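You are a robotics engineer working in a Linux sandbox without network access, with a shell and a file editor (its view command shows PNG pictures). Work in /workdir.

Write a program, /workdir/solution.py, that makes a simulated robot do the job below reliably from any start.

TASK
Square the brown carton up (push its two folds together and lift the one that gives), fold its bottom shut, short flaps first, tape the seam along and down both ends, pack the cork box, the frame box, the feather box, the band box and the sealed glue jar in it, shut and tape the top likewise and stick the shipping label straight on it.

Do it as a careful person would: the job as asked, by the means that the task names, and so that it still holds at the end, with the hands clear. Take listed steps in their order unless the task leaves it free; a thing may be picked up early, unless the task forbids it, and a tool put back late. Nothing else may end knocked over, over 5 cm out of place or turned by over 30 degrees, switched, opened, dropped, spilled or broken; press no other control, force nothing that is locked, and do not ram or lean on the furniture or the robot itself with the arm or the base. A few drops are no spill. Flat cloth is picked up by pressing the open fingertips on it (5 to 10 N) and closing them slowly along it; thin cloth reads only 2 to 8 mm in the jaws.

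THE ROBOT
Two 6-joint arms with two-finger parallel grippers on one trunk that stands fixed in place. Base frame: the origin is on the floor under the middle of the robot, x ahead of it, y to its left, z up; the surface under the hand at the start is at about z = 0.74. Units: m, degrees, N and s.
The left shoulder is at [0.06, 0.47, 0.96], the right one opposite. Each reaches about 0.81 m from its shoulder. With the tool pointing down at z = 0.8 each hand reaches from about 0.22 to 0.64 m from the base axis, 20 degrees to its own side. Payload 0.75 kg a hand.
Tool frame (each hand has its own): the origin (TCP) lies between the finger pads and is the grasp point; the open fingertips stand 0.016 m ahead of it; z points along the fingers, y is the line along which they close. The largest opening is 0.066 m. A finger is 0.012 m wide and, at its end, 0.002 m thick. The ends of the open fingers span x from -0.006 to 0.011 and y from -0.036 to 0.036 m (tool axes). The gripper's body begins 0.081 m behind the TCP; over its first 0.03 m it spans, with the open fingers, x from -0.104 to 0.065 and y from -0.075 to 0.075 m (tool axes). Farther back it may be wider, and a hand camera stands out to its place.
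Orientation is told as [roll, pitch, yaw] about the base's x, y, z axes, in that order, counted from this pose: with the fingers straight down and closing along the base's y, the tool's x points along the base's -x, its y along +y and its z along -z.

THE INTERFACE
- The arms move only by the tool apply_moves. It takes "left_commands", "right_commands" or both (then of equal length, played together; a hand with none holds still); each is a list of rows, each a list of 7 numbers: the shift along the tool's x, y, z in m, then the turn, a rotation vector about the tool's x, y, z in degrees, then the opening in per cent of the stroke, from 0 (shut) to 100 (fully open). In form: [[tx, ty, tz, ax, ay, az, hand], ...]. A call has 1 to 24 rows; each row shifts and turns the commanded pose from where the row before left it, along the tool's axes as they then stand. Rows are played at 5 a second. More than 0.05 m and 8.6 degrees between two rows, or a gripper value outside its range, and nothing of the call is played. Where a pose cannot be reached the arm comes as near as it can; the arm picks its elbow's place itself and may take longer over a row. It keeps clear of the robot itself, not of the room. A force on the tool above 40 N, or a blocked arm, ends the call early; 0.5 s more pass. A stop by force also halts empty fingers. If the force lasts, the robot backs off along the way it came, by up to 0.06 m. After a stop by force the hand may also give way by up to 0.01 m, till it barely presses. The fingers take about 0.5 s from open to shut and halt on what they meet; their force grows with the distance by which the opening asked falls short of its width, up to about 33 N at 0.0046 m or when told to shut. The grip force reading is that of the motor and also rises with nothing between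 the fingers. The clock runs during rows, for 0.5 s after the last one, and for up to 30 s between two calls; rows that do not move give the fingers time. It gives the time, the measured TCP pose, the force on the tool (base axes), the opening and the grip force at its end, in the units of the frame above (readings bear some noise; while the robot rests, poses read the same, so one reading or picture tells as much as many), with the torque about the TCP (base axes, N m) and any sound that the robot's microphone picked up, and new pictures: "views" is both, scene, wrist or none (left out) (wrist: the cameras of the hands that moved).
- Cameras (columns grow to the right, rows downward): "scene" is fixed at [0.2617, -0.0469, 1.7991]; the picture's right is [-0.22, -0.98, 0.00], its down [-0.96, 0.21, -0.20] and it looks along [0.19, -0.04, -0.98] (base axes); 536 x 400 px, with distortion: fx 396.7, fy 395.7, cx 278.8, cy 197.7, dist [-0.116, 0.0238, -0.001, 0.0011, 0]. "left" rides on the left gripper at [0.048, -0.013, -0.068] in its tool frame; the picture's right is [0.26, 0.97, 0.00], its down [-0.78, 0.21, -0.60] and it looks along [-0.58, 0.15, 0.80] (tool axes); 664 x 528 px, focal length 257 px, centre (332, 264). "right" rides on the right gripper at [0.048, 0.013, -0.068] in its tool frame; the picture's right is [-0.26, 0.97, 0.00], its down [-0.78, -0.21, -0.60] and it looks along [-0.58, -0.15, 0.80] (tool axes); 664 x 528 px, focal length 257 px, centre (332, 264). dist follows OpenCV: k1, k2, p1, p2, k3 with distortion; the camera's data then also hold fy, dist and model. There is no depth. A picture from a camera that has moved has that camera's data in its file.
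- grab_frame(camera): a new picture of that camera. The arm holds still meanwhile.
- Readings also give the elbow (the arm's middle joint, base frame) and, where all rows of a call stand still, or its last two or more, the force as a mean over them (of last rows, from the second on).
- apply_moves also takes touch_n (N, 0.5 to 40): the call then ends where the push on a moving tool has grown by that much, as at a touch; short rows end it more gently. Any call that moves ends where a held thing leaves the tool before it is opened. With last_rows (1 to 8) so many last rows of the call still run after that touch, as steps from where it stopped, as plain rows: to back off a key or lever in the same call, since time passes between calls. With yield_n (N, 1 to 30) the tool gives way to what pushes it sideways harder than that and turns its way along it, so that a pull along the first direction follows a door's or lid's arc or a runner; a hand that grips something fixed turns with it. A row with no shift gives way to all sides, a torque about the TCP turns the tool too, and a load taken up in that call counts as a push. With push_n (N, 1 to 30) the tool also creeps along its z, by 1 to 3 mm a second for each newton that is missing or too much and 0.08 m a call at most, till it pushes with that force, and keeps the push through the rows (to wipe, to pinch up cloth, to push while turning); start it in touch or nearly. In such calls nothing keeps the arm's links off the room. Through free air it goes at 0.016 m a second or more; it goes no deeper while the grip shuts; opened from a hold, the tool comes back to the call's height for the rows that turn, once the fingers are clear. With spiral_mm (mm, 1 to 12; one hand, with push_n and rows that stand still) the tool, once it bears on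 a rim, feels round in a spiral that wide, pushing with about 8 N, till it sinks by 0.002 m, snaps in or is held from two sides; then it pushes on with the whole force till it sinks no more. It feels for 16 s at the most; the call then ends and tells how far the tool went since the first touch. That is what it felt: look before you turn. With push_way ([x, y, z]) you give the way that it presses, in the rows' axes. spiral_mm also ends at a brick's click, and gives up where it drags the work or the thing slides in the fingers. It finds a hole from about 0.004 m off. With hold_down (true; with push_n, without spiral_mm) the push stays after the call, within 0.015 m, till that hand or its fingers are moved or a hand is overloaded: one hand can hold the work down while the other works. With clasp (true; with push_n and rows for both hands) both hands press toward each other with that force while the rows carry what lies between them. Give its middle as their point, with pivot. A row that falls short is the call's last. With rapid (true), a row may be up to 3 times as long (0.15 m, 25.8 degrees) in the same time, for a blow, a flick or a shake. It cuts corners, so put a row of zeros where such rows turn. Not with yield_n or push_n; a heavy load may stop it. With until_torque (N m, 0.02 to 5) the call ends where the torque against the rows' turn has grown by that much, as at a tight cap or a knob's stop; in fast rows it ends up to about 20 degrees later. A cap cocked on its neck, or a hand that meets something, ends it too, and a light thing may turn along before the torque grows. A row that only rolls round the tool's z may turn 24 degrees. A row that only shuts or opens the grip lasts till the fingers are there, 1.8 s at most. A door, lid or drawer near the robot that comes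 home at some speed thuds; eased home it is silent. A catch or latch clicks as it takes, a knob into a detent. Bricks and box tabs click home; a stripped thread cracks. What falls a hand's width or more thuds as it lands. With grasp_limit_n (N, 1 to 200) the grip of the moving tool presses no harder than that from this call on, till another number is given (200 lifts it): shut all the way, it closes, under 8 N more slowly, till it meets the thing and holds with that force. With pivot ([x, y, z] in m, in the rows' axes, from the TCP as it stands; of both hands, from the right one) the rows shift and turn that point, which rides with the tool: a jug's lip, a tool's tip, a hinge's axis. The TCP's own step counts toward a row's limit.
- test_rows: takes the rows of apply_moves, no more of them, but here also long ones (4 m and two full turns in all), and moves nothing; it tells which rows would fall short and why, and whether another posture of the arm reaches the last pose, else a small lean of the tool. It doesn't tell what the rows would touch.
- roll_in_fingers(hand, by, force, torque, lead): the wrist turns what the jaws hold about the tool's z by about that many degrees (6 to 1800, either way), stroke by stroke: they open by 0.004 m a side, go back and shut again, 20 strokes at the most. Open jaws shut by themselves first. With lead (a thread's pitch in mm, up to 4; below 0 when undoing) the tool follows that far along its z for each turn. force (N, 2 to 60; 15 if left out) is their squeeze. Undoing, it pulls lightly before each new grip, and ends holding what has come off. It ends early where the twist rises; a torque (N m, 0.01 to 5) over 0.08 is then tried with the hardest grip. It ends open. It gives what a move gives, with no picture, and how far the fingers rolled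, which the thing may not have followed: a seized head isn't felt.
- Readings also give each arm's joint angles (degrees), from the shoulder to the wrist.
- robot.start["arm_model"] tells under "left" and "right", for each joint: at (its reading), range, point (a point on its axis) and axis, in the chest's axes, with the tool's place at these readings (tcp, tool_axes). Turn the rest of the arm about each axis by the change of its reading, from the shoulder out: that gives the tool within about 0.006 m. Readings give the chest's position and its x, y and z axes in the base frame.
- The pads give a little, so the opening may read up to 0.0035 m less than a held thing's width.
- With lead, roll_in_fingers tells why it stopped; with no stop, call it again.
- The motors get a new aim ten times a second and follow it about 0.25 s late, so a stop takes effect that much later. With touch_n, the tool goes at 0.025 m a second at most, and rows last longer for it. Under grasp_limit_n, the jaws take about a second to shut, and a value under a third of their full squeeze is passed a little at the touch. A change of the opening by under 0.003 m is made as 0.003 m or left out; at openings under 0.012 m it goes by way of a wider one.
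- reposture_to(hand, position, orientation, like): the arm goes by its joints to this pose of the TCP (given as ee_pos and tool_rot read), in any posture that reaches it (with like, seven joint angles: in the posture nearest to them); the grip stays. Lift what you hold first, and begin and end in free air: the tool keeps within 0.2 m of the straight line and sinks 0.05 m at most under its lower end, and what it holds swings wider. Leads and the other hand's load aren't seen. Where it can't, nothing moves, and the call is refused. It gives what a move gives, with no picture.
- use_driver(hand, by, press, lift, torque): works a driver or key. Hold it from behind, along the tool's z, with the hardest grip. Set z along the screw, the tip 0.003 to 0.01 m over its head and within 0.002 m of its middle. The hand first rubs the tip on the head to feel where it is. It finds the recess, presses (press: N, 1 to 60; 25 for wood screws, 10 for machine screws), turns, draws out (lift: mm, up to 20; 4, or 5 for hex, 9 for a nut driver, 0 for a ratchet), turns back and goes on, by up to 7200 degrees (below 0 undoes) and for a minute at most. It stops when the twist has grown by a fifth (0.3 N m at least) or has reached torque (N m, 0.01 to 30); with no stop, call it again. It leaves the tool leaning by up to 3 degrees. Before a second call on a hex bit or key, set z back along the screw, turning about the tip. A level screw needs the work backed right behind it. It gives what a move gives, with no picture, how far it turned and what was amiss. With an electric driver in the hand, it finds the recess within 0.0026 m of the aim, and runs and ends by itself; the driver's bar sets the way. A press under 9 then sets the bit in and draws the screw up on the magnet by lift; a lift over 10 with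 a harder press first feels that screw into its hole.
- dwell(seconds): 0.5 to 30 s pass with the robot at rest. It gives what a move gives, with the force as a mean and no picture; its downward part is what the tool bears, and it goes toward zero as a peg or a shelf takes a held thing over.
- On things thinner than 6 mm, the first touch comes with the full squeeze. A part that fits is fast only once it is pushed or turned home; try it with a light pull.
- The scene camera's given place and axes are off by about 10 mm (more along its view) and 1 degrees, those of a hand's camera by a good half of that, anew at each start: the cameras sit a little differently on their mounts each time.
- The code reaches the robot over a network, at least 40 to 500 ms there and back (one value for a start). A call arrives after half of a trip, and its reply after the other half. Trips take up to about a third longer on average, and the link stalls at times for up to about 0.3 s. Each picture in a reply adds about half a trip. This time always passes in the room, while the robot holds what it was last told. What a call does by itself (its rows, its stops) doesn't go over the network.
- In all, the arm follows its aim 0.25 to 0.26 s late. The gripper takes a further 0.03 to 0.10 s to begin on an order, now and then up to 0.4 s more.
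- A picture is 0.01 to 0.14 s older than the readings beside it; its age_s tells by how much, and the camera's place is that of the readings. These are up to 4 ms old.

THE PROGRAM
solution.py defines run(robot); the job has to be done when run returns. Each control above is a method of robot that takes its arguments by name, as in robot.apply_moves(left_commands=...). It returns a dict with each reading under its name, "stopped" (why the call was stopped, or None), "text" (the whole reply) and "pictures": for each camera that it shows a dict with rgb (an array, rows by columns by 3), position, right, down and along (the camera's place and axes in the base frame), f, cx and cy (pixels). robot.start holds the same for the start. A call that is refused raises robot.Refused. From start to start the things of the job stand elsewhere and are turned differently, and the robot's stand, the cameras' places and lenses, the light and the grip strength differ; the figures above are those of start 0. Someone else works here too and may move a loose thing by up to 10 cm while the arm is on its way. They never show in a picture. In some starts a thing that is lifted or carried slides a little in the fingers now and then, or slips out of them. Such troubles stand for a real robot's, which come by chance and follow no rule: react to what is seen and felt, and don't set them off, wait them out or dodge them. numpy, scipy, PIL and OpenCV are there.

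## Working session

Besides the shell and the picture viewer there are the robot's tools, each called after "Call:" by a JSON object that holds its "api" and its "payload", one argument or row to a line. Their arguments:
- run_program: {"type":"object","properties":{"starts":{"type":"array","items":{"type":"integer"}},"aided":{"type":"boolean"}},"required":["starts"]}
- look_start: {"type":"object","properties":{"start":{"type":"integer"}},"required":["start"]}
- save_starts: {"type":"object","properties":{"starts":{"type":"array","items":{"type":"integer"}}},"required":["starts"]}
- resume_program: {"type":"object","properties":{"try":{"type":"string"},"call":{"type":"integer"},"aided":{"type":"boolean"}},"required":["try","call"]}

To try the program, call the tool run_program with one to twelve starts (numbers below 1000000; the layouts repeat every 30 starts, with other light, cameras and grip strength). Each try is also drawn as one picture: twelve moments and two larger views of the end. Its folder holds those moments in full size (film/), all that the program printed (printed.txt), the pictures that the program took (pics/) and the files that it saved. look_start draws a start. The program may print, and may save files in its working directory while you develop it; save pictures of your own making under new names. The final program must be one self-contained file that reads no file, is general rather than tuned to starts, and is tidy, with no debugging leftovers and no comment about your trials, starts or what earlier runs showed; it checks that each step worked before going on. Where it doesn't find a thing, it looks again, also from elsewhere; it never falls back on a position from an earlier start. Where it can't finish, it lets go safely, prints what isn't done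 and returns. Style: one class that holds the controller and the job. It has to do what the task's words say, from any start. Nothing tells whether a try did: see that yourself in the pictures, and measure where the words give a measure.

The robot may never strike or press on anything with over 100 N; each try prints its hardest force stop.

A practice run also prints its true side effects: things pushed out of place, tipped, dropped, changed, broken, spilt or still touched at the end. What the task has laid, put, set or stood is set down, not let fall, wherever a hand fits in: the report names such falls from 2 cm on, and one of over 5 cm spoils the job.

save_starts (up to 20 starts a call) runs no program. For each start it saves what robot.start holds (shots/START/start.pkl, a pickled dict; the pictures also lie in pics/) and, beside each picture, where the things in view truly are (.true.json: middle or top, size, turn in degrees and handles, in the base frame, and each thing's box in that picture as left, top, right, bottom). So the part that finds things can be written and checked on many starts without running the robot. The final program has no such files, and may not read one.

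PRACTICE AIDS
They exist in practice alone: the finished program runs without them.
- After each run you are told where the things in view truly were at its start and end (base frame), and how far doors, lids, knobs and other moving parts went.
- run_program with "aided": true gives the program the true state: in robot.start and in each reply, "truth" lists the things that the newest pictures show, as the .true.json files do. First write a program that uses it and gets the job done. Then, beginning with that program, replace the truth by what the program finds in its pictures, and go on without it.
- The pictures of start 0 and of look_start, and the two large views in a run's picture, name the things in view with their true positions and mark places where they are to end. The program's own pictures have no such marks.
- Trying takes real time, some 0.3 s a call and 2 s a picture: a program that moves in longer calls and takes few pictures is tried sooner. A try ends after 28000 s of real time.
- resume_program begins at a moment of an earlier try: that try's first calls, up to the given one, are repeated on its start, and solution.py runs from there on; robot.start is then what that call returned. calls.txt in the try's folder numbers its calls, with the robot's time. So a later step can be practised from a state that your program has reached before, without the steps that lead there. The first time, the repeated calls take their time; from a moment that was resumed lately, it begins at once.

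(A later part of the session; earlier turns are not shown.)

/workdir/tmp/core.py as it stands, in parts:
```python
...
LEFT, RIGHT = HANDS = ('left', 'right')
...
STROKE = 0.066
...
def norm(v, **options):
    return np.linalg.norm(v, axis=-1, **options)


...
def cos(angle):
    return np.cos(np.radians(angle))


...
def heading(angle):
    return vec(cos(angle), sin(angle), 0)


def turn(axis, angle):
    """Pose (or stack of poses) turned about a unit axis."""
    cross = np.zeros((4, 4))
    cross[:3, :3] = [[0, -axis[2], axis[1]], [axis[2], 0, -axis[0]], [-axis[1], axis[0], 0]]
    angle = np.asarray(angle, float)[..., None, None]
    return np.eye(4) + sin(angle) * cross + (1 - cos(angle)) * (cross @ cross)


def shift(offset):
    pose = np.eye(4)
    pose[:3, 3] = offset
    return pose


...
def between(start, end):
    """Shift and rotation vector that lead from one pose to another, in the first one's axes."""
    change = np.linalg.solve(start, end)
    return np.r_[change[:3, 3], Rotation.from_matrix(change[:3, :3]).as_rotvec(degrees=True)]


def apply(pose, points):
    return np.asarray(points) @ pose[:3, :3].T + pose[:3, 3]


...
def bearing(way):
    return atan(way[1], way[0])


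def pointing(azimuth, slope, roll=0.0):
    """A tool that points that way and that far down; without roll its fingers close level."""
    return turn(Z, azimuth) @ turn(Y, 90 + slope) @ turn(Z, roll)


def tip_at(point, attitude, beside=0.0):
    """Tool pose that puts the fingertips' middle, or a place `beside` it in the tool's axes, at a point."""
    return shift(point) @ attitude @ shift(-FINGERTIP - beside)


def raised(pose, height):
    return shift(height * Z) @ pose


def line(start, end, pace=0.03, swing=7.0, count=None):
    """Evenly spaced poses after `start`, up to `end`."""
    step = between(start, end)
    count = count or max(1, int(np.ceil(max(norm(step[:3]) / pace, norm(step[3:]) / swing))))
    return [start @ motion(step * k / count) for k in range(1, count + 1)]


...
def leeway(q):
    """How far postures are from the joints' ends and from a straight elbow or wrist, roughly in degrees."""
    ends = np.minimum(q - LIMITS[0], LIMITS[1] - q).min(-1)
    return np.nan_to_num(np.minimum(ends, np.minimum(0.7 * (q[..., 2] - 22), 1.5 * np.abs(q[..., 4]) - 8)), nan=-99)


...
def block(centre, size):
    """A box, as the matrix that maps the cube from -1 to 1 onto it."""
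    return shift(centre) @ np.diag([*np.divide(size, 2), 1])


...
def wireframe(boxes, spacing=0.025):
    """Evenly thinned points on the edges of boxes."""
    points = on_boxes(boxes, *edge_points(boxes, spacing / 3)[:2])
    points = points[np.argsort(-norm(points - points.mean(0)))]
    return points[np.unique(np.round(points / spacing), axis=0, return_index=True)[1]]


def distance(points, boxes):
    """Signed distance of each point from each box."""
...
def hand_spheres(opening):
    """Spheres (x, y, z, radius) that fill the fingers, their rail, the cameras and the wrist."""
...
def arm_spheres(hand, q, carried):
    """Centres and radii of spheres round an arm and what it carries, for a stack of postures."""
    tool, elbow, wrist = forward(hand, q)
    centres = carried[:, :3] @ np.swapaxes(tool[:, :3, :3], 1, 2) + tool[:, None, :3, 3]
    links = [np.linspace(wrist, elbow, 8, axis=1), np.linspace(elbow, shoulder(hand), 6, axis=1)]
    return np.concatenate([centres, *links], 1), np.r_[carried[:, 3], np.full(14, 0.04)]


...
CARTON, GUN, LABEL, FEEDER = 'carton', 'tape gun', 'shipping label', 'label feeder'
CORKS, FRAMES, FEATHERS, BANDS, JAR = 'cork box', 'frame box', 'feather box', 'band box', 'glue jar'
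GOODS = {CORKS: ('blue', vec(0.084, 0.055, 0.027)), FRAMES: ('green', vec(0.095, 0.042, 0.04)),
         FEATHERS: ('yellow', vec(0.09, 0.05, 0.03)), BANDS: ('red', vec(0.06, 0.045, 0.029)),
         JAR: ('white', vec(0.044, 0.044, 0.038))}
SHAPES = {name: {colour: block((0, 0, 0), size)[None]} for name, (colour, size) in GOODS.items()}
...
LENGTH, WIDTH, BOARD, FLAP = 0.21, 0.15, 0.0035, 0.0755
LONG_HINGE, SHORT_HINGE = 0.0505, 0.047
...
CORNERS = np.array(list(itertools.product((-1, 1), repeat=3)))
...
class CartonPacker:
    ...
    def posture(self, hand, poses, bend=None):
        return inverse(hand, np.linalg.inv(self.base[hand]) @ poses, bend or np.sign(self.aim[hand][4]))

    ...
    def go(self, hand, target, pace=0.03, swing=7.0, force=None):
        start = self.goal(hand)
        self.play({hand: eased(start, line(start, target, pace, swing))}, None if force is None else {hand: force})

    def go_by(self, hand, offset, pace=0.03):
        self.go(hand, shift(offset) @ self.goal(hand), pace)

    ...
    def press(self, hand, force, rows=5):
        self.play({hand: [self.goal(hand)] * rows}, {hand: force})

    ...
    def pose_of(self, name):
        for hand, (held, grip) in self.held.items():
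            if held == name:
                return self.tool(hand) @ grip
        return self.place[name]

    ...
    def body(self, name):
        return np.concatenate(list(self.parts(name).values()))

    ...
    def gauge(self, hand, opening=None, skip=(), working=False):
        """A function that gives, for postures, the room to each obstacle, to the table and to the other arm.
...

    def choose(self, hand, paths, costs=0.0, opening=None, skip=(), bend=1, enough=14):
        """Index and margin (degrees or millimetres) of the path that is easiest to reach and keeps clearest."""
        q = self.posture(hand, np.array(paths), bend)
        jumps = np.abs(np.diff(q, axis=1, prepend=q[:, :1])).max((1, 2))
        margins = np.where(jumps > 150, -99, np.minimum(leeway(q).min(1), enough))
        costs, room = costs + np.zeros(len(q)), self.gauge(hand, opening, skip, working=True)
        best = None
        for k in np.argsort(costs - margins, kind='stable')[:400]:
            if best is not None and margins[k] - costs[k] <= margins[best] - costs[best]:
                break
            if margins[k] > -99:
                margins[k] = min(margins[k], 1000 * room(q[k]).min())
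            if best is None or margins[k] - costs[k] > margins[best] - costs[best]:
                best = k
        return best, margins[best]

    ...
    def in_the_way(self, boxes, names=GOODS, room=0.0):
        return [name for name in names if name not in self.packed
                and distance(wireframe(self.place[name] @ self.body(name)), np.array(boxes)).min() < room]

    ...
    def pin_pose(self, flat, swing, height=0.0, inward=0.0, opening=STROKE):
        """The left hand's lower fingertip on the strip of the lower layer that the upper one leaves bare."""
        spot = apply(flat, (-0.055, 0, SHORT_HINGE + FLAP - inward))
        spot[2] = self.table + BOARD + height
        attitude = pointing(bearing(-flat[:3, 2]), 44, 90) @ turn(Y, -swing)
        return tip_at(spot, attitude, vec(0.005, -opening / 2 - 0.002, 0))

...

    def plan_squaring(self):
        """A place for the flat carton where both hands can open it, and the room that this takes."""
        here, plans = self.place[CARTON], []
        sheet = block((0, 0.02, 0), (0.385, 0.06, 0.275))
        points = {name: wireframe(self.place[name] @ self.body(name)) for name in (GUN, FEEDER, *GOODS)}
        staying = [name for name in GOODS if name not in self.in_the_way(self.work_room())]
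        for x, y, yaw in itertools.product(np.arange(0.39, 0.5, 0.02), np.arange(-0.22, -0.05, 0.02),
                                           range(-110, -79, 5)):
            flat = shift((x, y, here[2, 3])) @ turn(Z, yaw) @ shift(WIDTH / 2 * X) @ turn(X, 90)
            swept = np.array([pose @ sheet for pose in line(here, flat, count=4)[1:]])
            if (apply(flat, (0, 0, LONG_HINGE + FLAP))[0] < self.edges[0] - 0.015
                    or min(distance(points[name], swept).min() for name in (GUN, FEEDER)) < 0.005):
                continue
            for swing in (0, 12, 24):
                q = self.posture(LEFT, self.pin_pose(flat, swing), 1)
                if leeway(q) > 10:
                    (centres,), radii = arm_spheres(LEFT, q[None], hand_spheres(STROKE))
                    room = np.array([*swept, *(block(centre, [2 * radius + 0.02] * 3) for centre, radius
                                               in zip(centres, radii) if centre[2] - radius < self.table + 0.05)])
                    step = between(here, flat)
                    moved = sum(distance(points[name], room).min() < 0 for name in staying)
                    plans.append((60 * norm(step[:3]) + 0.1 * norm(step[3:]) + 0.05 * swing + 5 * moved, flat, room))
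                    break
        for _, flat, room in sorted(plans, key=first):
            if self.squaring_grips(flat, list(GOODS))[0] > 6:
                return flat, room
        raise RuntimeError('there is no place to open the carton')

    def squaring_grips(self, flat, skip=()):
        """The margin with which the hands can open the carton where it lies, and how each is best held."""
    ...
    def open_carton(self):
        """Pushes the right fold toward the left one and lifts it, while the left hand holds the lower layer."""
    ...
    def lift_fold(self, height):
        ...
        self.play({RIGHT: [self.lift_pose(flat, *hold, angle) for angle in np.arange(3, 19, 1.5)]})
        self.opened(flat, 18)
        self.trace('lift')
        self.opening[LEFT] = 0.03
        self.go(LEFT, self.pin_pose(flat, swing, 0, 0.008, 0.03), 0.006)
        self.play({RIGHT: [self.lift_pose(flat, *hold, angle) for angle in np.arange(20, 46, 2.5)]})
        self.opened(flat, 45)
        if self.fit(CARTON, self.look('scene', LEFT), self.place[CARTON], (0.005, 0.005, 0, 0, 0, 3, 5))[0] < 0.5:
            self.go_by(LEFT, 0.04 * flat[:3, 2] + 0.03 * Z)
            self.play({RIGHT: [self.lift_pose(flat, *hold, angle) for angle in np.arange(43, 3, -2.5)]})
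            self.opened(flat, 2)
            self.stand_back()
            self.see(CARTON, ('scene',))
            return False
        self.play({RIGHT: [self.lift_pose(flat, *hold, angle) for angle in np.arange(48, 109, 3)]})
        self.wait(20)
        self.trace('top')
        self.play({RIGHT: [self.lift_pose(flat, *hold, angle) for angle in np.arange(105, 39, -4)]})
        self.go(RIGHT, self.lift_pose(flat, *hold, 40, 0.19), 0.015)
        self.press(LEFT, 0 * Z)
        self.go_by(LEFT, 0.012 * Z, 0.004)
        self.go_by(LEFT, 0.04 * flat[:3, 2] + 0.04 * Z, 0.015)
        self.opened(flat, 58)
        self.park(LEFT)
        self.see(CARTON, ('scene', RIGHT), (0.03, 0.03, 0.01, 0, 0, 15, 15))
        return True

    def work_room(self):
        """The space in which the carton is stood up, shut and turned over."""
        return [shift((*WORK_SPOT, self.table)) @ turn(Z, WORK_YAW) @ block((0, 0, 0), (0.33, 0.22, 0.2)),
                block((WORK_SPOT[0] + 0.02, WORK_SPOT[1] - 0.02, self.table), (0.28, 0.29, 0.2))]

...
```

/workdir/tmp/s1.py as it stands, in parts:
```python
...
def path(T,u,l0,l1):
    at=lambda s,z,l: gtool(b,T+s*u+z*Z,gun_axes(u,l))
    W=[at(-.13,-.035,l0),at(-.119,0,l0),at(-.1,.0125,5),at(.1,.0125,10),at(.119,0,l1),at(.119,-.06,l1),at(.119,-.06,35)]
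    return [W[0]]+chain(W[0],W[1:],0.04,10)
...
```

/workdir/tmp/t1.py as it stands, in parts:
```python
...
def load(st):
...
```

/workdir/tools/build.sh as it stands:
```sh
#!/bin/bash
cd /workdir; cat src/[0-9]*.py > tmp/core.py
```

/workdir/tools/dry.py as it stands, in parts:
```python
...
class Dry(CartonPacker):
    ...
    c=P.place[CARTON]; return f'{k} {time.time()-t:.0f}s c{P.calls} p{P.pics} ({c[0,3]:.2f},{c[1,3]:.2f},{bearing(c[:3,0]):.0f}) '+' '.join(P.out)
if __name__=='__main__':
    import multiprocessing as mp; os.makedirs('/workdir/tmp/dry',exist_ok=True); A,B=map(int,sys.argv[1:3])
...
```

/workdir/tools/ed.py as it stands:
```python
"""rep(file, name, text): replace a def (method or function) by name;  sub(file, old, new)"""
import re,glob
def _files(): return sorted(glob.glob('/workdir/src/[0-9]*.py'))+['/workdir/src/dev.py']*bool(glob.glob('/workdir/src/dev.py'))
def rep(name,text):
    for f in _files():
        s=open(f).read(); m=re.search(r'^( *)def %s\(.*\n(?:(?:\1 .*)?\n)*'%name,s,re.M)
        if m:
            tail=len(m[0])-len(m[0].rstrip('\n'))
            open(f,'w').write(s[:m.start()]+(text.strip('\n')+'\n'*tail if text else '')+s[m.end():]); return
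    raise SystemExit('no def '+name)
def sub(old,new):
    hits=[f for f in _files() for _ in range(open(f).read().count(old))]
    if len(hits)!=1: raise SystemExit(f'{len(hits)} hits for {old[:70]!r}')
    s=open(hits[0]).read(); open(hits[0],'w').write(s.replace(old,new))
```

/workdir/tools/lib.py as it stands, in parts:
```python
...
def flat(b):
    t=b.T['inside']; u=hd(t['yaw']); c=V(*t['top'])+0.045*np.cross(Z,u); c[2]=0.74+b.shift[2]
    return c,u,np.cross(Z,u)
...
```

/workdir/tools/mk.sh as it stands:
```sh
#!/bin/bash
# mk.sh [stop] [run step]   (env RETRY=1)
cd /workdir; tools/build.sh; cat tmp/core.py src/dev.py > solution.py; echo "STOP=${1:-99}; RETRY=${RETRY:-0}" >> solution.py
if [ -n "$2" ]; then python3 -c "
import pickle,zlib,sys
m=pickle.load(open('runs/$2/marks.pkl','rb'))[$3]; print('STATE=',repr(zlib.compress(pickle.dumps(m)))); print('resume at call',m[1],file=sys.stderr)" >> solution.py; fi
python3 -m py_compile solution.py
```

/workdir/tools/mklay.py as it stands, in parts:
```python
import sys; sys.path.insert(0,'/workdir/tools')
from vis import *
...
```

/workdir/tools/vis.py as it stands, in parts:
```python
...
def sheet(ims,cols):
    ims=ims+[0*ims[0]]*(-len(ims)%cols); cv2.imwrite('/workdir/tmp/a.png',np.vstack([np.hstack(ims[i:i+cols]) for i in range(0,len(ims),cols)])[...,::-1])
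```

```bash
cd /workdir; cat > tools/plan.py <<'EOF'
"""plan.py step layouts... : top views of dry states"""
import sys; sys.path.insert(0,'/workdir/tools')
from dry import *
def draw(P,extra=(),S=420):
    im=np.full((int(.62*S),int(1.2*S),3),235,np.uint8); px=lambda p:np.int32(np.c_[(.45-p[:,1])*S,(.8-p[:,0])*S])
    cv2.rectangle(im,tuple(px(np.array([[*P.edges]]))[0]),(im.shape[1],0),(190,215,190),-1)
    col={CARTON:(170,120,60),GUN:(200,0,0),LABEL:(255,255,255),FEEDER:(60,60,60),CORKS:(0,0,220),FRAMES:(0,150,0),FEATHERS:(220,200,0),BANDS:(255,0,0),JAR:(255,255,255)}
    for b in P.fixtures: cv2.fillConvexPoly(im,cv2.convexHull(px(apply(b,CORNERS))),(140,140,140))
    for n in sorted(P.place,key=lambda n:n==LABEL):
        for b in P.pose_of(n)@P.body(n): cv2.fillConvexPoly(im,cv2.convexHull(px(apply(b,CORNERS))),col[n])
    for b in extra: cv2.polylines(im,[cv2.convexHull(px(apply(b,CORNERS)))],True,(255,0,255),1)
    return im
if __name__=='__main__':
    ims=[]
    for k in map(int,sys.argv[2:]):
        P=Dry(k)
        if int(sys.argv[1])>1: P.__dict__.update(pickle.load(open(f'/workdir/tmp/dry/{k}_{sys.argv[1]}.pkl','rb')))
        im=draw(P,P.work_room()); cv2.putText(im,str(k),(3,18),0,.6,(0,0,0),2); ims.append(im)
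    ims+=[0*ims[0]]*(-len(ims)%3); cv2.imwrite('/workdir/tmp/a.png',np.vstack([np.hstack(ims[i:i+3]) for i in range(0,len(ims),3)])[...,::-1])
EOF
python3 tools/plan.py 1 1 2 3 6 11 12 15 0 7
```

```text
(no output)
```

View /workdir/tmp/a.png

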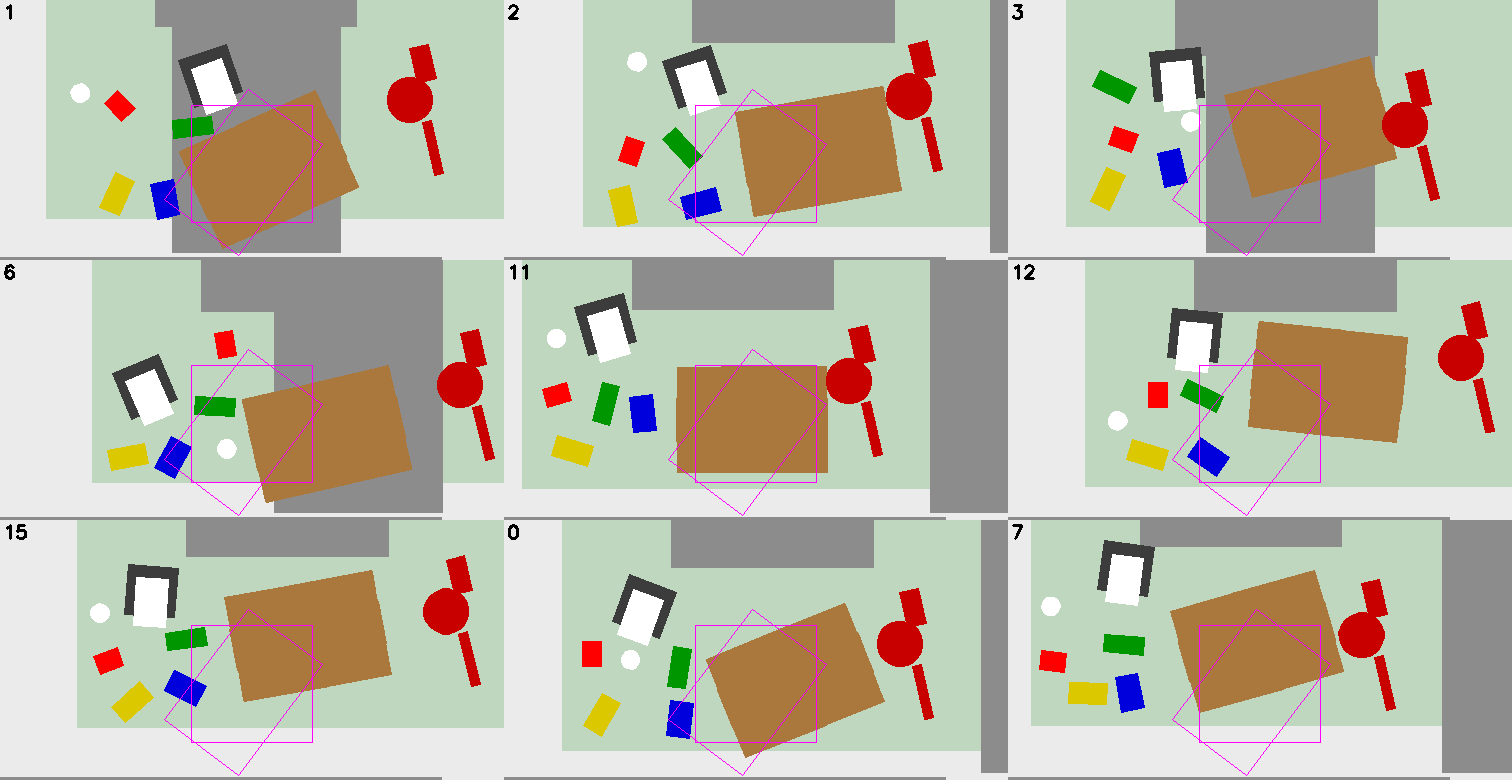

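```bash
cd /workdir; cat tools/mklay.py; python3 - <<'EOF'
import json,glob,collections
C=collections.Counter()
for k in range(30):
    T={}
    for f in glob.glob(f'/workdir/shots/{k}/pics/*.true.json'):
        d=json.load(open(f)); d=d if isinstance(d,list) else d.get('things',d)
        for t in d: T[t['name']]=t
    o=[(n,[round(x,2) for x in t.get('centre',t.get('top',[]))],[round(x,2) for x in t.get('size',[])]) for n,t in T.items() if not any(w in n for w in ('carton','box','jar','label','tape gun'))]
    if k in (0,1,2,3,6,7,11,12): print(k,o)
    for n,*_ in o: C[n]+=1
print(C)
EOF
```

```text
import sys; sys.path.insert(0,'/workdir/tools')
from vis import *
import lay
out={}; ims=[]
for s in range(30):
    st=pickle.load(open(f'shots/{s}/start.pkl','rb'))
    class R: start=st
    P=CartonPacker(R()); P.play=lambda *a,**k:0; P.unknown=[]; V=P.look('scene',*HANDS); T=lay.truth(s); sh=[]
    for n in (CARTON,GUN):
        a,y=P.stances(n)[0]
        if n==GUN: y=[13]
        f=max((P.search(n,[v],a,y,ON_TABLE if n==CARTON else ON_TABLE[:2])+(b,) for v,b in ((V[0],.25),(V[2],0))),key=lambda f:f[0]+f[3]); P.place[n]=f[1]; sh.append(round(f[0],2))
    if 'brown carton' in T: t=T['brown carton']; P.place[CARTON]=shift([*t['centre'][:2],.746])@turn(Z,t['yaw'])@shift(.075*X)@turn(X,90)
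    for n in (*GOODS,LABEL): t=T['sealed glue jar' if n==JAR else n]; P.place[n]=shift([*t['centre'][:2],.74+RESTING[n]])@turn(Z,t['yaw']+90*(n==LABEL))
    P.place[FEEDER]=P.place[LABEL]
    g=top_view(V[:1],'table',.74,P.obstacles())>.5; e=vec(GRID[g.sum(1)>30,0,0].min(),GRID[0,g.sum(0)>20,1].max())
    w=top_view(V[:1],'white',.74,P.obstacles())[90:,90:140].mean(1)>.35; x=GRID[90+np.argmax(w) if w.any() else -1,0,0]-.02
    fx=[axes(vec(1,0,-.55),Y,(x+.07,e[1]-.5,.87))@block(.05*Z,(.32,.48,.1)),block((.5,P.place[GUN][1,3]-.36,.74),(.6,.4,.16))]
    out[s]=dict(place=P.place,edges=e,fixtures=P.fixtures+fx); print(s,*sh,(P.place[GUN][:2,3]*100).round(),(e*100).round(),round(x,2),end=' | ')
pickle.dump(out,open('tmp/layouts.pkl','wb'))
0 []
1 []
2 []
3 [('leaflet', [0.77, -0.28, 0.87], [0.42, 0.19, 0.27])]
6 []
7 []
11 []
12 []
Counter({'leaflet': 1})
```

```bash
cd /workdir; python3 - <<'EOF'
import sys,pickle; sys.path.insert(0,'tmp'); sys.path.insert(0,'tools')
from core import *
L=pickle.load(open('tmp/layouts.pkl','rb'))
for k,l in L.items():
    P=l['place']; sheet=(P[CARTON]@block((0,.02,0),(.36,.1,.254)))[None]
    gun=np.concatenate(list(SHAPES[GUN].values()))
    while distance(wireframe(P[GUN]@gun),sheet).min()<.005: P[GUN]=shift(-.003*Y)@P[GUN]; print(k,end=' ')
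    l['fixtures'][-1]=block((.5,P[GUN][1,3]-.36,.74),(.6,.4,.16))
pickle.dump(L,open('tmp/layouts.pkl','wb'))
from ed import *
sub("""                    or min(distance(points[name], swept).min() for name in (GUN, FEEDER)) < 0.005):""",
"""                    or any(distance(points[name], swept).min() < spare[name] for name in spare)):""")
sub("""        staying = [name for name in GOODS if""","""        spare = {name: min(0.005, distance(points[name], (here @ sheet)[None]).min()) for name in (GUN, FEEDER)}
        staying = [name for name in GOODS if""")
sub("""        self.go_by(LEFT, 0.04 * flat[:3, 2] + 0.04 * Z, 0.015)""","""        self.go(LEFT, self.pin_pose(flat, swing, 0.05, -0.025, 0.03), 0.015)""")
sub("""            self.go_by(LEFT, 0.04 * flat[:3, 2] + 0.03 * Z)
""","""            self.press(LEFT, 0 * Z)
            self.go(LEFT, self.pin_pose(flat, swing, 0.03, -0.025, 0.03), 0.015)
""")
EOF
tools/build.sh; time python3 tools/dry.py 1 1 1 2 3 6 11 12 0 20
```

```text
2 2 3 3 3 3 3 3 3 9 9 9 11 11 11 1 0s c0 p1 (0.40,-0.19,-66) ERR RuntimeError('there is no place to open the carton') open_carton:1199 plan_squaring:1152
2 16s c70 p31 (0.44,-0.22,-110) r:fra l:cor
3 14s c68 p31 (0.48,-0.18,-100) l:cor l:glu
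6 27s c101 p45 (0.42,-0.20,-100) l:cor r:fra r:ban l:glu HIT lift_fold:1252 l -17 -58
11 2s c36 p17 (0.45,-0.10,-90) HIT lift_fold:1252 l -8 -58
12 20s c17 p9 (0.51,-0.31,-96) l:cor ERR RuntimeError('there is no room to work on the table') open_carton:1200 make_room:1107
0 9s c54 p24 (0.42,-0.18,-100) l:cor HIT lift_fold:1252 l -17 -58
20 2s c27 p12 (0.43,-0.14,-90) HIT lift_fold:1252 l -17 -58
real	0m47.395s
user	1m12.465s
sys	0m15.650s
```

```bash
cd /workdir; python3 - <<'EOF'
import sys,pickle; sys.path.insert(0,'tmp'); sys.path.insert(0,'tools')
from ed import *
sub("""        self.go(LEFT, self.pin_pose(flat, swing, 0.05, -0.025, 0.03), 0.015)""","""        self.go(LEFT, self.pin_pose(flat, swing, 0.065, 0.003, 0.03), 0.015)""")
sub("""            self.go(LEFT, self.pin_pose(flat, swing, 0.03, -0.025, 0.03), 0.015)
""","""            self.go(LEFT, self.pin_pose(flat, swing, 0.01, -0.002, 0.03), 0.004)
""")
import os; os.system('tools/build.sh')
from dry import *
P=Dry(1); print(P.edges,P.place[FEEDER][:3,3],P.place[GUN][:3,3]); here=P.place[CARTON]
sheet = block((0, 0.02, 0), (0.385, 0.06, 0.275))
for x,y,yaw in itertools.product((.39,.41,.43),(-.18,-.14,-.1),(-110,-100,-90)):
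    flat = shift((x, y, here[2, 3])) @ turn(Z, yaw) @ shift(WIDTH / 2 * X) @ turn(X, 90)
    swept = np.array([pose @ sheet for pose in line(here, flat, count=4)[1:]])
    print(x,y,yaw,round(apply(flat, (0, 0, LONG_HINGE + FLAP))[0]-P.edges[0],3),[round(distance(wireframe(P.place[n]@P.body(n)),swept).min(),3) for n in (GUN,FEEDER)],P.squaring_grips(flat,list(GOODS)))
EOF
```

```text
[0.28 0.34] [ 0.594 -0.06   0.815] [ 0.68  -0.56   0.769]
0.39 -0.18 -110 -0.034 [np.float64(0.061), np.float64(0.019)] (np.float64(-17.47197204582708), np.int64(30), (72, 15))
0.39 -0.18 -100 -0.027 [np.float64(0.049), np.float64(0.023)] (np.float64(-30.5310584898643), np.int64(30), (72, 15))
0.39 -0.18 -90 -0.016 [np.float64(0.033), np.float64(0.034)] (np.float64(-36.98057379771382), np.int64(30), (56, 0))
0.39 -0.14 -110 -0.034 [np.float64(0.084), np.float64(0.012)] (np.float64(-17.471972045827165), np.int64(30), (72, 15))
0.39 -0.14 -100 -0.027 [np.float64(0.076), np.float64(0.011)] (np.float64(-30.5310584898643), np.int64(30), (72, 15))
0.39 -0.14 -90 -0.016 [np.float64(0.071), np.float64(0.019)] (np.float64(-36.98057379771401), np.int64(30), (56, 0))
0.39 -0.1 -110 -0.034 [np.float64(0.108), np.float64(-0.004)] (np.float64(-17.47197204582694), np.int64(30), (72, 15))
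0.39 -0.1 -100 -0.027 [np.float64(0.107), np.float64(-0.001)] (np.float64(-30.5310584898643), np.int64(30), (72, 15))
0.39 -0.1 -90 -0.016 [np.float64(0.109), np.float64(0.017)] (np.float64(-36.980573797713845), np.int64(30), (56, 0))
0.41 -0.18 -110 -0.014 [np.float64(0.051), np.float64(0.007)] (np.float64(-3.903277253064455), np.int64(30), (72, 0))
0.41 -0.18 -100 -0.007 [np.float64(0.033), np.float64(0.004)] (np.float64(-10.531058489864394), np.int64(30), (56, 15))
0.41 -0.18 -90 0.004 [np.float64(0.026), np.float64(0.014)] (np.float64(-16.98057379771399), np.int64(30), (56, 0))
0.41 -0.14 -110 -0.014 [np.float64(0.075), np.float64(-0.004)] (np.float64(-3.903277253064233), np.int64(30), (72, 0))
0.41 -0.14 -100 -0.007 [np.float64(0.063), np.float64(-0.002)] (np.float64(-10.53105848986434), np.int64(30), (56, 15))
0.41 -0.14 -90 0.004 [np.float64(0.065), np.float64(0.006)] (np.float64(-16.98057379771388), np.int64(30), (56, 0))
0.41 -0.1 -110 -0.014 [np.float64(0.102), np.float64(-0.008)] (np.float64(-3.903277253064455), np.int64(30), (72, 0))
0.41 -0.1 -100 -0.007 [np.float64(0.099), np.float64(-0.009)] (np.float64(-10.53105848986434), np.int64(30), (56, 15))
0.41 -0.1 -90 0.004 [np.float64(0.105), np.float64(-0.003)] (np.float64(-16.98057379771388), np.int64(30), (56, 0))
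0.43 -0.18 -110 0.006 [np.float64(0.042), np.float64(-0.012)] (np.float64(-2.1177671053942726), np.int64(24), (72, 15))
0.43 -0.18 -100 0.013 [np.float64(0.02), np.float64(-0.004)] (np.float64(6.591709807683991), np.int64(30), (56, 0))
0.43 -0.18 -90 0.024 [np.float64(0.025), np.float64(-0.0)] (np.float64(-2.8649999766357013), np.int64(30), (56, 0))
0.43 -0.14 -110 0.006 [np.float64(0.068), np.float64(-0.004)] (np.float64(-2.1177671053943143), np.int64(18), (72, 15))
0.43 -0.14 -100 0.013 [np.float64(0.055), np.float64(-0.004)] (np.float64(9.468941510135624), np.int64(30), (56, 0))
0.43 -0.14 -90 0.024 [np.float64(0.065), np.float64(-0.004)] (np.float64(3.0194262022861933), np.int64(30), (56, 0))
0.43 -0.1 -110 0.006 [np.float64(0.096), np.float64(-0.011)] (np.float64(-2.117767105394247), np.int64(18), (72, 15))
0.43 -0.1 -100 0.013 [np.float64(0.093), np.float64(-0.013)] (np.float64(9.468941510135679), np.int64(30), (56, 0))
0.43 -0.1 -90 0.024 [np.float64(0.105), np.float64(-0.023)] (np.float64(3.0194262022860547), np.int64(30), (56, 0))
```

```bash
cd /workdir; python3 - <<'EOF'
import sys,pickle; sys.path.insert(0,'tmp'); sys.path.insert(0,'tools')
from ed import *
rep('plan_squaring','''
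    def plan_squaring(self):
        """A place for the flat carton where both hands can open it, and the room that this takes."""
        here, plans = self.place[CARTON], []
        sheet = block((0, 0.02, 0), (0.385, 0.06, 0.275))
        points = {name: wireframe(self.place[name] @ self.body(name)) for name in (GUN, FEEDER, *GOODS)}
        staying = [name for name in GOODS if name not in self.in_the_way(self.work_room())]
        for x, y, yaw in itertools.product(np.arange(0.42, 0.5, 0.015), np.arange(-0.22, -0.05, 0.02),
                                           range(-110, -79, 5)):
            flat = shift((x, y, here[2, 3])) @ turn(Z, yaw) @ shift(WIDTH / 2 * X) @ turn(X, 90)
            swept = np.array([pose @ sheet for pose in line(here, flat, count=4)[1:]])
            tight = -min(0, apply(flat, (0, 0, LONG_HINGE + FLAP))[0] - self.edges[0] + 0.01,
                         *(distance(points[name], swept).min() - 0.005 for name in (GUN, FEEDER)))
            for swing in (0, 12, 24):
                q = self.posture(LEFT, self.pin_pose(flat, swing), 1)
                if leeway(q) > 10 and tight < 0.025:
                    (centres,), radii = arm_spheres(LEFT, q[None], hand_spheres(STROKE))
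                    room = np.array([*swept, *(block(centre, [2 * radius + 0.02] * 3) for centre, radius
                                               in zip(centres, radii) if centre[2] - radius < self.table + 0.05)])
                    step = between(here, flat)
                    moved = sum(distance(points[name], room).min() < 0 for name in staying)
                    plans.append((60 * norm(step[:3]) + 0.1 * norm(step[3:]) + 0.05 * swing + 5 * moved + 1000 * tight,
                                  flat, room))
                    break
        for _, flat, room in sorted(plans, key=first):
            if self.squaring_grips(flat, list(GOODS))[0] > 6:
                return flat, room
        raise RuntimeError('there is no place to open the carton')
''')
import os; os.system('tools/build.sh')
from plan import *
P=Dry(12)
try: P.open_carton()
except Exception as e: print(e)
flat,room=P.plan_squaring(); print(P.in_the_way([*room,*P.work_room()]),P.place[FRAMES][:3,3],bearing(P.place[FRAMES][:3,0]))
cv2.imwrite('tmp/a.png',draw(P,[*room,*P.work_room()],600)[...,::-1])
name=FRAMES; here=P.place[name]; size=P.size[name]
for h in HANDS:
  for yaw in (0,180):
    print(h,yaw,[ (int(leeway(P.posture(h,here@g,1))),int(P.choose(h,[[here@g,raised(here@g,.07)]],0,STROKE,[name],enough=9)[1])) for slope in (90,80,70,60,50,42) for g in [tip_at((0.008 - size[2] / 2) * Z + 0.01 * cos(slope) * heading(yaw), pointing(yaw, slope))]])
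EOF
```

```text
there is no room to work on the table
['frame box'] [ 0.476 -0.012  0.76 ] -116.00000000000001
left 0 [(-99, -99), (-99, -99), (-99, -99), (-7, -99), (-4, -11), (-5, -15)]
left 180 [(-99, -99), (-99, -99), (-99, -99), (-99, -99), (-99, -99), (-99, -99)]
right 0 [(-99, -99), (-99, -99), (-99, -99), (-99, -99), (-99, -99), (-99, -99)]
right 180 [(-99, -99), (5, 2), (13, 9), (18, 9), (18, 9), (15, 9)]
```

View /workdir/tmp/a.png

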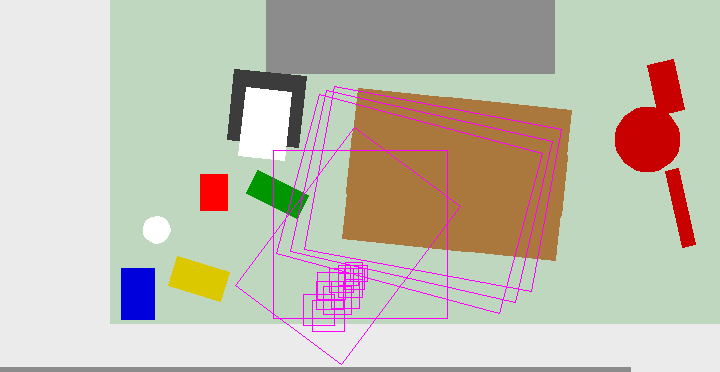

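```bash
cd /workdir; python3 - <<'EOF'
import sys,pickle; sys.path.insert(0,'tmp'); sys.path.insert(0,'tools')
from ed import *
rep('choose','''
    def choose(self, hand, paths, costs=0.0, opening=None, skip=(), bend=1, enough=14):
        """Index and margin (degrees or millimetres) of the path that is easiest to reach and keeps clearest."""
        q = self.posture(hand, np.array(paths), bend)
        jumps = np.abs(np.diff(q, axis=1, prepend=q[:, :1])).max((1, 2))
        margins = np.where(jumps > 150, -99, np.minimum(leeway(q).min(1), enough))
        room, checked = self.gauge(hand, opening, skip, working=True), margins <= -99
        while True:
            k = np.argmax(np.minimum(margins, 10 * margins - 45) - costs)
            if checked[k]:
                return k, margins[k]
            margins[k], checked[k] = min(margins[k], 1000 * room(q[k]).min()), True
''')
EOF
tools/build.sh; time python3 tools/dry.py 1 1; tools/mk.sh 2
```

```text
0 9s c52 p24 (0.43,-0.18,-95) l:cor
1 17s c69 p31 (0.42,-0.16,-105) l:cor l:fra
2 16s c70 p31 (0.44,-0.20,-110) r:fra l:cor
3 15s c68 p31 (0.47,-0.20,-105) l:cor l:glu
4 7s c50 p24 (0.49,-0.16,-95) l:cor
5 2s c37 p17 (0.49,-0.16,-95) 
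6 25s c101 p45 (0.43,-0.20,-100) l:cor r:fra r:ban l:glu
7 2s c36 p17 (0.49,-0.10,-80) 
8 9s c52 p24 (0.45,-0.22,-110) l:cor
9 10s c51 p24 (0.43,-0.16,-90) l:cor
10 9s c50 p24 (0.43,-0.20,-100) l:fea
11 2s c36 p17 (0.44,-0.10,-80) 
12 16s c67 p31 (0.47,-0.20,-105) r:fra l:cor
13 2s c37 p17 (0.43,-0.16,-100) 
14 2s c37 p17 (0.43,-0.10,-90) 
15 14s c67 p31 (0.49,-0.16,-95) l:cor LEE pick:1000 r 1 [ 35.  69.  43.  54.  56. -91.] LEE pick:1001 r 1 [ 35.  69.  43.  54.  56. -91.] LEE pick:1007 r 2 [ 35.  68.  44.  53.  56. -90.] r:fra
16 9s c53 p24 (0.43,-0.18,-95) l:cor
17 1s c36 p17 (0.48,-0.14,-90) 
18 1s c36 p17 (0.42,-0.14,-105) 
19 1s c26 p12 (0.48,-0.15,-91) 
20 1s c27 p12 (0.43,-0.14,-90) 
21 7s c51 p24 (0.44,-0.22,-110) l:cor
22 9s c52 p24 (0.44,-0.22,-110) l:cor
23 16s c66 p31 (0.45,-0.22,-110) l:cor r:fra
24 2s c37 p17 (0.43,-0.18,-95) 
25 1s c27 p12 (0.42,-0.14,-102) 
26 9s c52 p24 (0.47,-0.18,-100) l:cor
27 21s c83 p38 (0.43,-0.20,-100) l:cor r:fra r:glu
28 2s c36 p17 (0.43,-0.14,-95) 
29 15s c65 p31 (0.43,-0.20,-100) l:glu l:fra
real	2m9.552s
user	3m26.932s
sys	0m39.933s
```

Call:
{"api": "run_program", "payload": {
  "starts": [0,7],
  "aided": true
}}

```text
start 0: the program ran to its end; ended at 327 s after 140 calls; force stops 1, the hardest at 47 N; side effects: order carton left bottom is still touched; order carton back bottom is still touched; order carton front bottom is still touched; picture: runs/074_start0/film.png
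truly, at the start (base frame, m): brown carton middle [0.39, -0.174, 0.742], turned -68.0 degrees; cork box middle [0.325, 0.031, 0.753], turned 174.0 degrees; brown carton inside top [0.348, -0.191, 0.818], turned -68.0 degrees; frame box middle [0.448, 0.032, 0.76], turned 171.0 degrees; feather box middle [0.336, 0.216, 0.755], turned 150.0 degrees; band box middle [0.481, 0.24, 0.754], turned 179.0 degrees; sealed glue jar middle [0.467, 0.149, 0.759], turned -27.0 degrees; shipping label middle [0.568, 0.125, 0.815], turned -110.0 degrees; brown carton left bottom flap middle [0.3, -0.178, 0.748], turned to 0.0 degrees (shut 90.0, open 0.0); brown carton left wall middle [0.378, -0.146, 0.748], turned to 2.0 degrees (shut 90.0, open 0.0); brown carton front bottom flap middle [0.307, -0.208, 0.742], turned to 0.0 degrees (shut 90.0, open 0.0); brown carton left top flap middle [0.457, -0.115, 0.748], turned to 0.0 degrees (shut 90.0, open 0.0); brown carton front top flap middle [0.472, -0.141, 0.742], turned to 0.0 degrees (shut 90.0, open 0.0); brown carton back bottom flap middle [0.363, -0.347, 0.751], turned to 0.0 degrees (shut 90.0, open 0.0); brown carton back wall middle [0.446, -0.313, 0.751], turned to 178.0 degrees (shut 90.0, open 0.0); label feeder middle [0.593, 0.116, 0.777], turned -110.0 degrees
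truly, at the end (base frame, m): cork box middle [0.326, 0.121, 0.753], turned -29.0 degrees; brown carton inside top [0.394, -0.133, 0.827], turned -91.0 degrees; frame box middle [0.448, 0.032, 0.76], turned 171.0 degrees; feather box middle [0.336, 0.216, 0.755], turned 150.0 degrees; band box middle [0.481, 0.24, 0.754], turned 179.0 degrees; sealed glue jar middle [0.467, 0.149, 0.759], turned -27.0 degrees; shipping label middle [0.568, 0.125, 0.815], turned -110.0 degrees; brown carton front bottom flap middle [0.348, -0.136, 0.749], turned to -2.5 degrees (shut 90.0, open 0.0); brown carton left bottom flap middle [0.353, -0.105, 0.762], turned to 3.0 degrees (shut 90.0, open 0.0); brown carton right bottom flap middle [0.348, -0.315, 0.773], turned to -0.0 degrees (shut 90.0, open 0.0); brown carton back bottom flap middle [0.345, -0.283, 0.788], turned to -3.7 degrees (shut 90.0, open 0.0); brown carton right wall middle [0.433, -0.317, 0.772], turned to 8.2 degrees (shut 90.0, open 0.0); brown carton left wall middle [0.438, -0.107, 0.762], turned to 8.2 degrees (shut 90.0, open 0.0); brown carton back wall middle [0.434, -0.285, 0.784], turned to 171.8 degrees (shut 90.0, open 0.0); brown carton right top flap middle [0.518, -0.319, 0.77], turned to -0.0 degrees (shut 90.0, open 0.0); red tape gun middle [0.476, -0.519, 0.769], turned 13.0 degrees
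truly, parts that move: brown carton left bottom flap turns from 90 (shut) to 0 (open) degrees: 0 at the start, -0.1 to 3.1 on the way, 3 at the end; brown carton left wall turns from 90 (shut) to 0 (open) degrees: 2 at the start, 2 to 14.8 on the way, 8.2 at the end; brown carton front bottom flap turns from 90 (shut) to 0 (open) degrees: 0 at the start, -2.6 to 0.5 on the way, -2.5 at the end; brown carton left top flap turns from 90 (shut) to 0 (open) degrees: 0 at the start, 0 to 0 on the way, 0 at the end; brown carton front top flap turns from 90 (shut) to 0 (open) degrees: 0 at the start, 0 to 0 on the way, 0 at the end; brown carton back bottom flap turns from 90 (shut) to 0 (open) degrees: 0 at the start, -9.4 to 0 on the way, -3.7 at the end; brown carton back wall turns from 90 (shut) to 0 (open) degrees: 178 at the start, 165.2 to 178 on the way, 171.8 at the end; brown carton back top flap turns from 90 (shut) to 0 (open) degrees: 0 at the start, 0 to 0 on the way, 0 at the end

start 7: the program ran to its end; ended at 312 s after 118 calls; force stops 0; side effects: none; picture: runs/074_start7/film.png
truly, at the start (base frame, m): brown carton middle [0.49, -0.071, 0.742], turned -74.0 degrees; cork box middle [0.389, 0.16, 0.753], turned 11.0 degrees; brown carton inside top [0.447, -0.083, 0.818], turned -74.0 degrees; frame box middle [0.503, 0.174, 0.76], turned -95.0 degrees; feather box middle [0.387, 0.259, 0.755], turned -92.0 degrees; band box middle [0.463, 0.343, 0.754], turned -97.0 degrees; sealed glue jar middle [0.594, 0.348, 0.759], turned 126.0 degrees; shipping label middle [0.657, 0.172, 0.815], turned -98.0 degrees; brown carton left bottom flap middle [0.4, -0.065, 0.748], turned to 0.0 degrees (shut 90.0, open 0.0);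 brown carton front bottom flap middle [0.404, -0.095, 0.742], turned to 0.0 degrees (shut 90.0, open 0.0); brown carton left wall middle [0.482, -0.042, 0.748], turned to 2.0 degrees (shut 90.0, open 0.0); brown carton back bottom flap middle [0.445, -0.239, 0.751], turned to 0.0 degrees (shut 90.0, open 0.0); brown carton back wall middle [0.53, -0.215, 0.751], turned to 178.0 degrees (shut 90.0, open 0.0); brown carton left top flap middle [0.564, -0.019, 0.748], turned to 0.0 degrees (shut 90.0, open 0.0); brown carton front top flap middle [0.575, -0.047, 0.742], turned to 0.0 degrees (shut 90.0, open 0.0); brown carton back top flap middle [0.616, -0.191, 0.751], turned to 0.0 degrees (shut 90.0, open 0.0)
truly, at the end (base frame, m): cork box middle [0.389, 0.16, 0.753], turned 11.0 degrees; brown carton inside top [0.212, 1.124, 0.078], turned 73.0 degrees; frame box middle [0.503, 0.174, 0.76], turned -95.0 degrees; feather box middle [0.387, 0.259, 0.755], turned -92.0 degrees; band box middle [0.463, 0.343, 0.754], turned -97.0 degrees; sealed glue jar middle [0.594, 0.348, 0.759], turned 126.0 degrees; shipping label middle [0.657, 0.172, 0.815], turned -98.0 degrees; glued skirt middle [0.405, -0.658, 0.781], turned 90.0 degrees; glued skirt middle [0.495, -0.658, 0.781], turned 90.0 degrees; glued skirt middle [0.45, -0.742, 0.781], turned 90.0 degrees; glued skirt middle [0.54, -0.742, 0.781], turned 90.0 degrees; blank cork middle [0.385, -0.834, 0.757], turned -90.0 degrees; glued skirt middle [0.585, -0.658, 0.781], turned 90.0 degrees; red tape gun middle [0.499, -0.398, 0.769], turned 16.0 degrees; blank cork middle [0.385, -0.882, 0.757], turned -90.0 degrees
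truly, parts that move: brown carton left bottom flap turns from 90 (shut) to 0 (open) degrees: 0 at the start, -2.8 to 0 on the way, -1.3 at the end; brown carton front bottom flap turns from 90 (shut) to 0 (open) degrees: 0 at the start, -2.5 to 0 on the way, -2.1 at the end; brown carton left wall turns from 90 (shut) to 0 (open) degrees: 2 at the start, 2 to 16 on the way, 2.9 at the end; brown carton back bottom flap turns from 90 (shut) to 0 (open) degrees: 0 at the start, -1.8 to 0 on the way, -0.3 at the end; brown carton back wall turns from 90 (shut) to 0 (open) degrees: 178 at the start, 164 to 178 on the way, 177.1 at the end; brown carton left top flap turns from 90 (shut) to 0 (open) degrees: 0 at the start, 0 to 0 on the way, 0 at the end; brown carton front top flap turns from 90 (shut) to 0 (open) degrees: 0 at the start, 0 to 0.5 on the way, 0.4 at the end; brown carton back top flap turns from 90 (shut) to 0 (open) degrees: 0 at the start, 0 to 0 on the way, 0 at the end
```

```bash
cd /workdir; cat > tools/out.sh <<'EOF'
#!/bin/bash
# out.sh [grep pattern] [width] : printed.txt of the last run call
cd /workdir; n=$(ls runs | tail -1 | cut -d_ -f1); for d in runs/${N:-$n}_*; do echo "== $d"; sed 's/ *$//' $d/printed.txt | grep -E "${1:-.}" | cut -c1-${2:-200}; done
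EOF
chmod +x tools/out.sh; tools/out.sh
```

```text
== runs/074_start0
STEP 0 find the things call 0
  sh 4,-2,2 edges [0.255 0.305] car at 422,-245,749/-68 nz0 err -2,-1,-1/-0.2 sq 2(2)  shi err 0,-0,-0/-0 tap err -1,1,-0/-1 cor err -1,0,0/-0 fra err -0,-0,-0/-0 fea err 0,0,-0/-1 ban err 1,0,0/-0 gl
STEP 1 square the carton up call 58
  59 see carto sh0.93 x1 d2 ?
  65 see cork  sh0.89 x1 d1 err -1,1,0/-0
  68 see cork  sh0.89 x1 d0 err -1,1,0/-0
  81 see cork  sh0.84 x1 d1 err -0,0,0/-1
  86 see carto sh0.92 x1 d1 at 422,-245,749/-68 nz0 err -1,-1,-1/-0.3 sq 2(2)
  95 see carto sh0.96 x1 d20 at 429,-222,749/-83 nz-0 err -1,-0,-1/-0.3 sq 2(2)
  99 see carto sh0.95 x1 d0 at 429,-222,749/-83 nz-0 err -1,-0,-1/-0.3 sq 2(2)
  107 see carto sh0.95 x1 d13 at 428,-220,749/-88 nz-0 err -1,-0,-1/-0.3 sq 2(2)
  111 see carto sh0.94 x1 d0 at 428,-220,749/-88 nz-0 err -1,-0,-1/-0.2 sq 2(2)
  119 see carto sh0.93 x1 d9 at 429,-220,749/-92 nz0 err -1,-1,-1/-0.3 sq 2(2)
  125 see carto sh0.95 x1 d1 at 429,-221,748/-92 nz-0 err -1,0,-0/-0.2 sq 2(2)
  133 see carto sh0.95 x1 d5 at 434,-223,748/-92 nz0 err -2,0,-0/-0.1 sq 2(2)
  138 lift at 436,-217,766/-91 nz1 err -3,-1,3/-0.9 sq 15(18) bb-2 l e-1,1,-2 F-4,6,22 r e4,-9,-1 F-1,-15,-1
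  NOTE 140 ['stops so far: 1, the hardest at 47 N', 'stopped in row 5 (left hand): the force on the tool passed its limit at 47 N (the readings are from after the stop); the commanded pose is now the 
ERR 140 RuntimeError('a move ended early (stopped in row 5 (left hand): the force on the tool passed its limit at 47 N (the readings are from after the stop); the commanded pose is now the measured on
== runs/074_start7
STEP 0 find the things call 0
  sh -3,-0,4 edges [0.3   0.405] car at 507,-143,751/-75 nz-0 err -0,-1,-1/0.0 sq 2(2)  shi err -1,-0,-0/0 tap err 2,0,-0/-1 cor err -0,0,0/0 fra err 0,-1,-0/-0 fea err 0,-0,-0/-0 ban err 1,1,0/-0 glu
STEP 1 square the carton up call 58
  59 see carto sh0.95 x1 d1 ?
  64 see carto sh0.93 x1 d1 at 507,-143,751/-75 nz-0 err -0,-1,-1/-0.0 sq 2(2)
  72 see carto sh0.93 x1 d14 at 459,-135,751/-77 nz0 err -0,-1,-1/-0.2 sq 2(2)
  78 see carto sh0.94 x1 d0 at 459,-135,751/-77 nz0 err -0,-0,-0/-0.2 sq 2(2)
  86 see carto sh0.91 x1 d4 at 462,-135,751/-78 nz-0 err -1,-1,-0/0.1 sq 2(2)
  91 lift at 461,-132,769/-78 nz0 err -1,-0,2/-0.0 sq 16(18)  l e-4,2,-3 F-3,-3,19 r e1,-9,0 F-1,-8,-4
  96 top at 464,-124,753/-77 nz0 err -7,10,48/-1.6 sq 3(45) lb-3 l e6,6,-4 F2,-4,18 r e-0,-3,1 F-4,-3,2
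  NOTE 107 ['heard: thud, thud']
ERR 118 RuntimeError('the carton is not to be seen') ['open_carton:1199', 'lift_fold:1250', 'see:1338', 'see:943']
```

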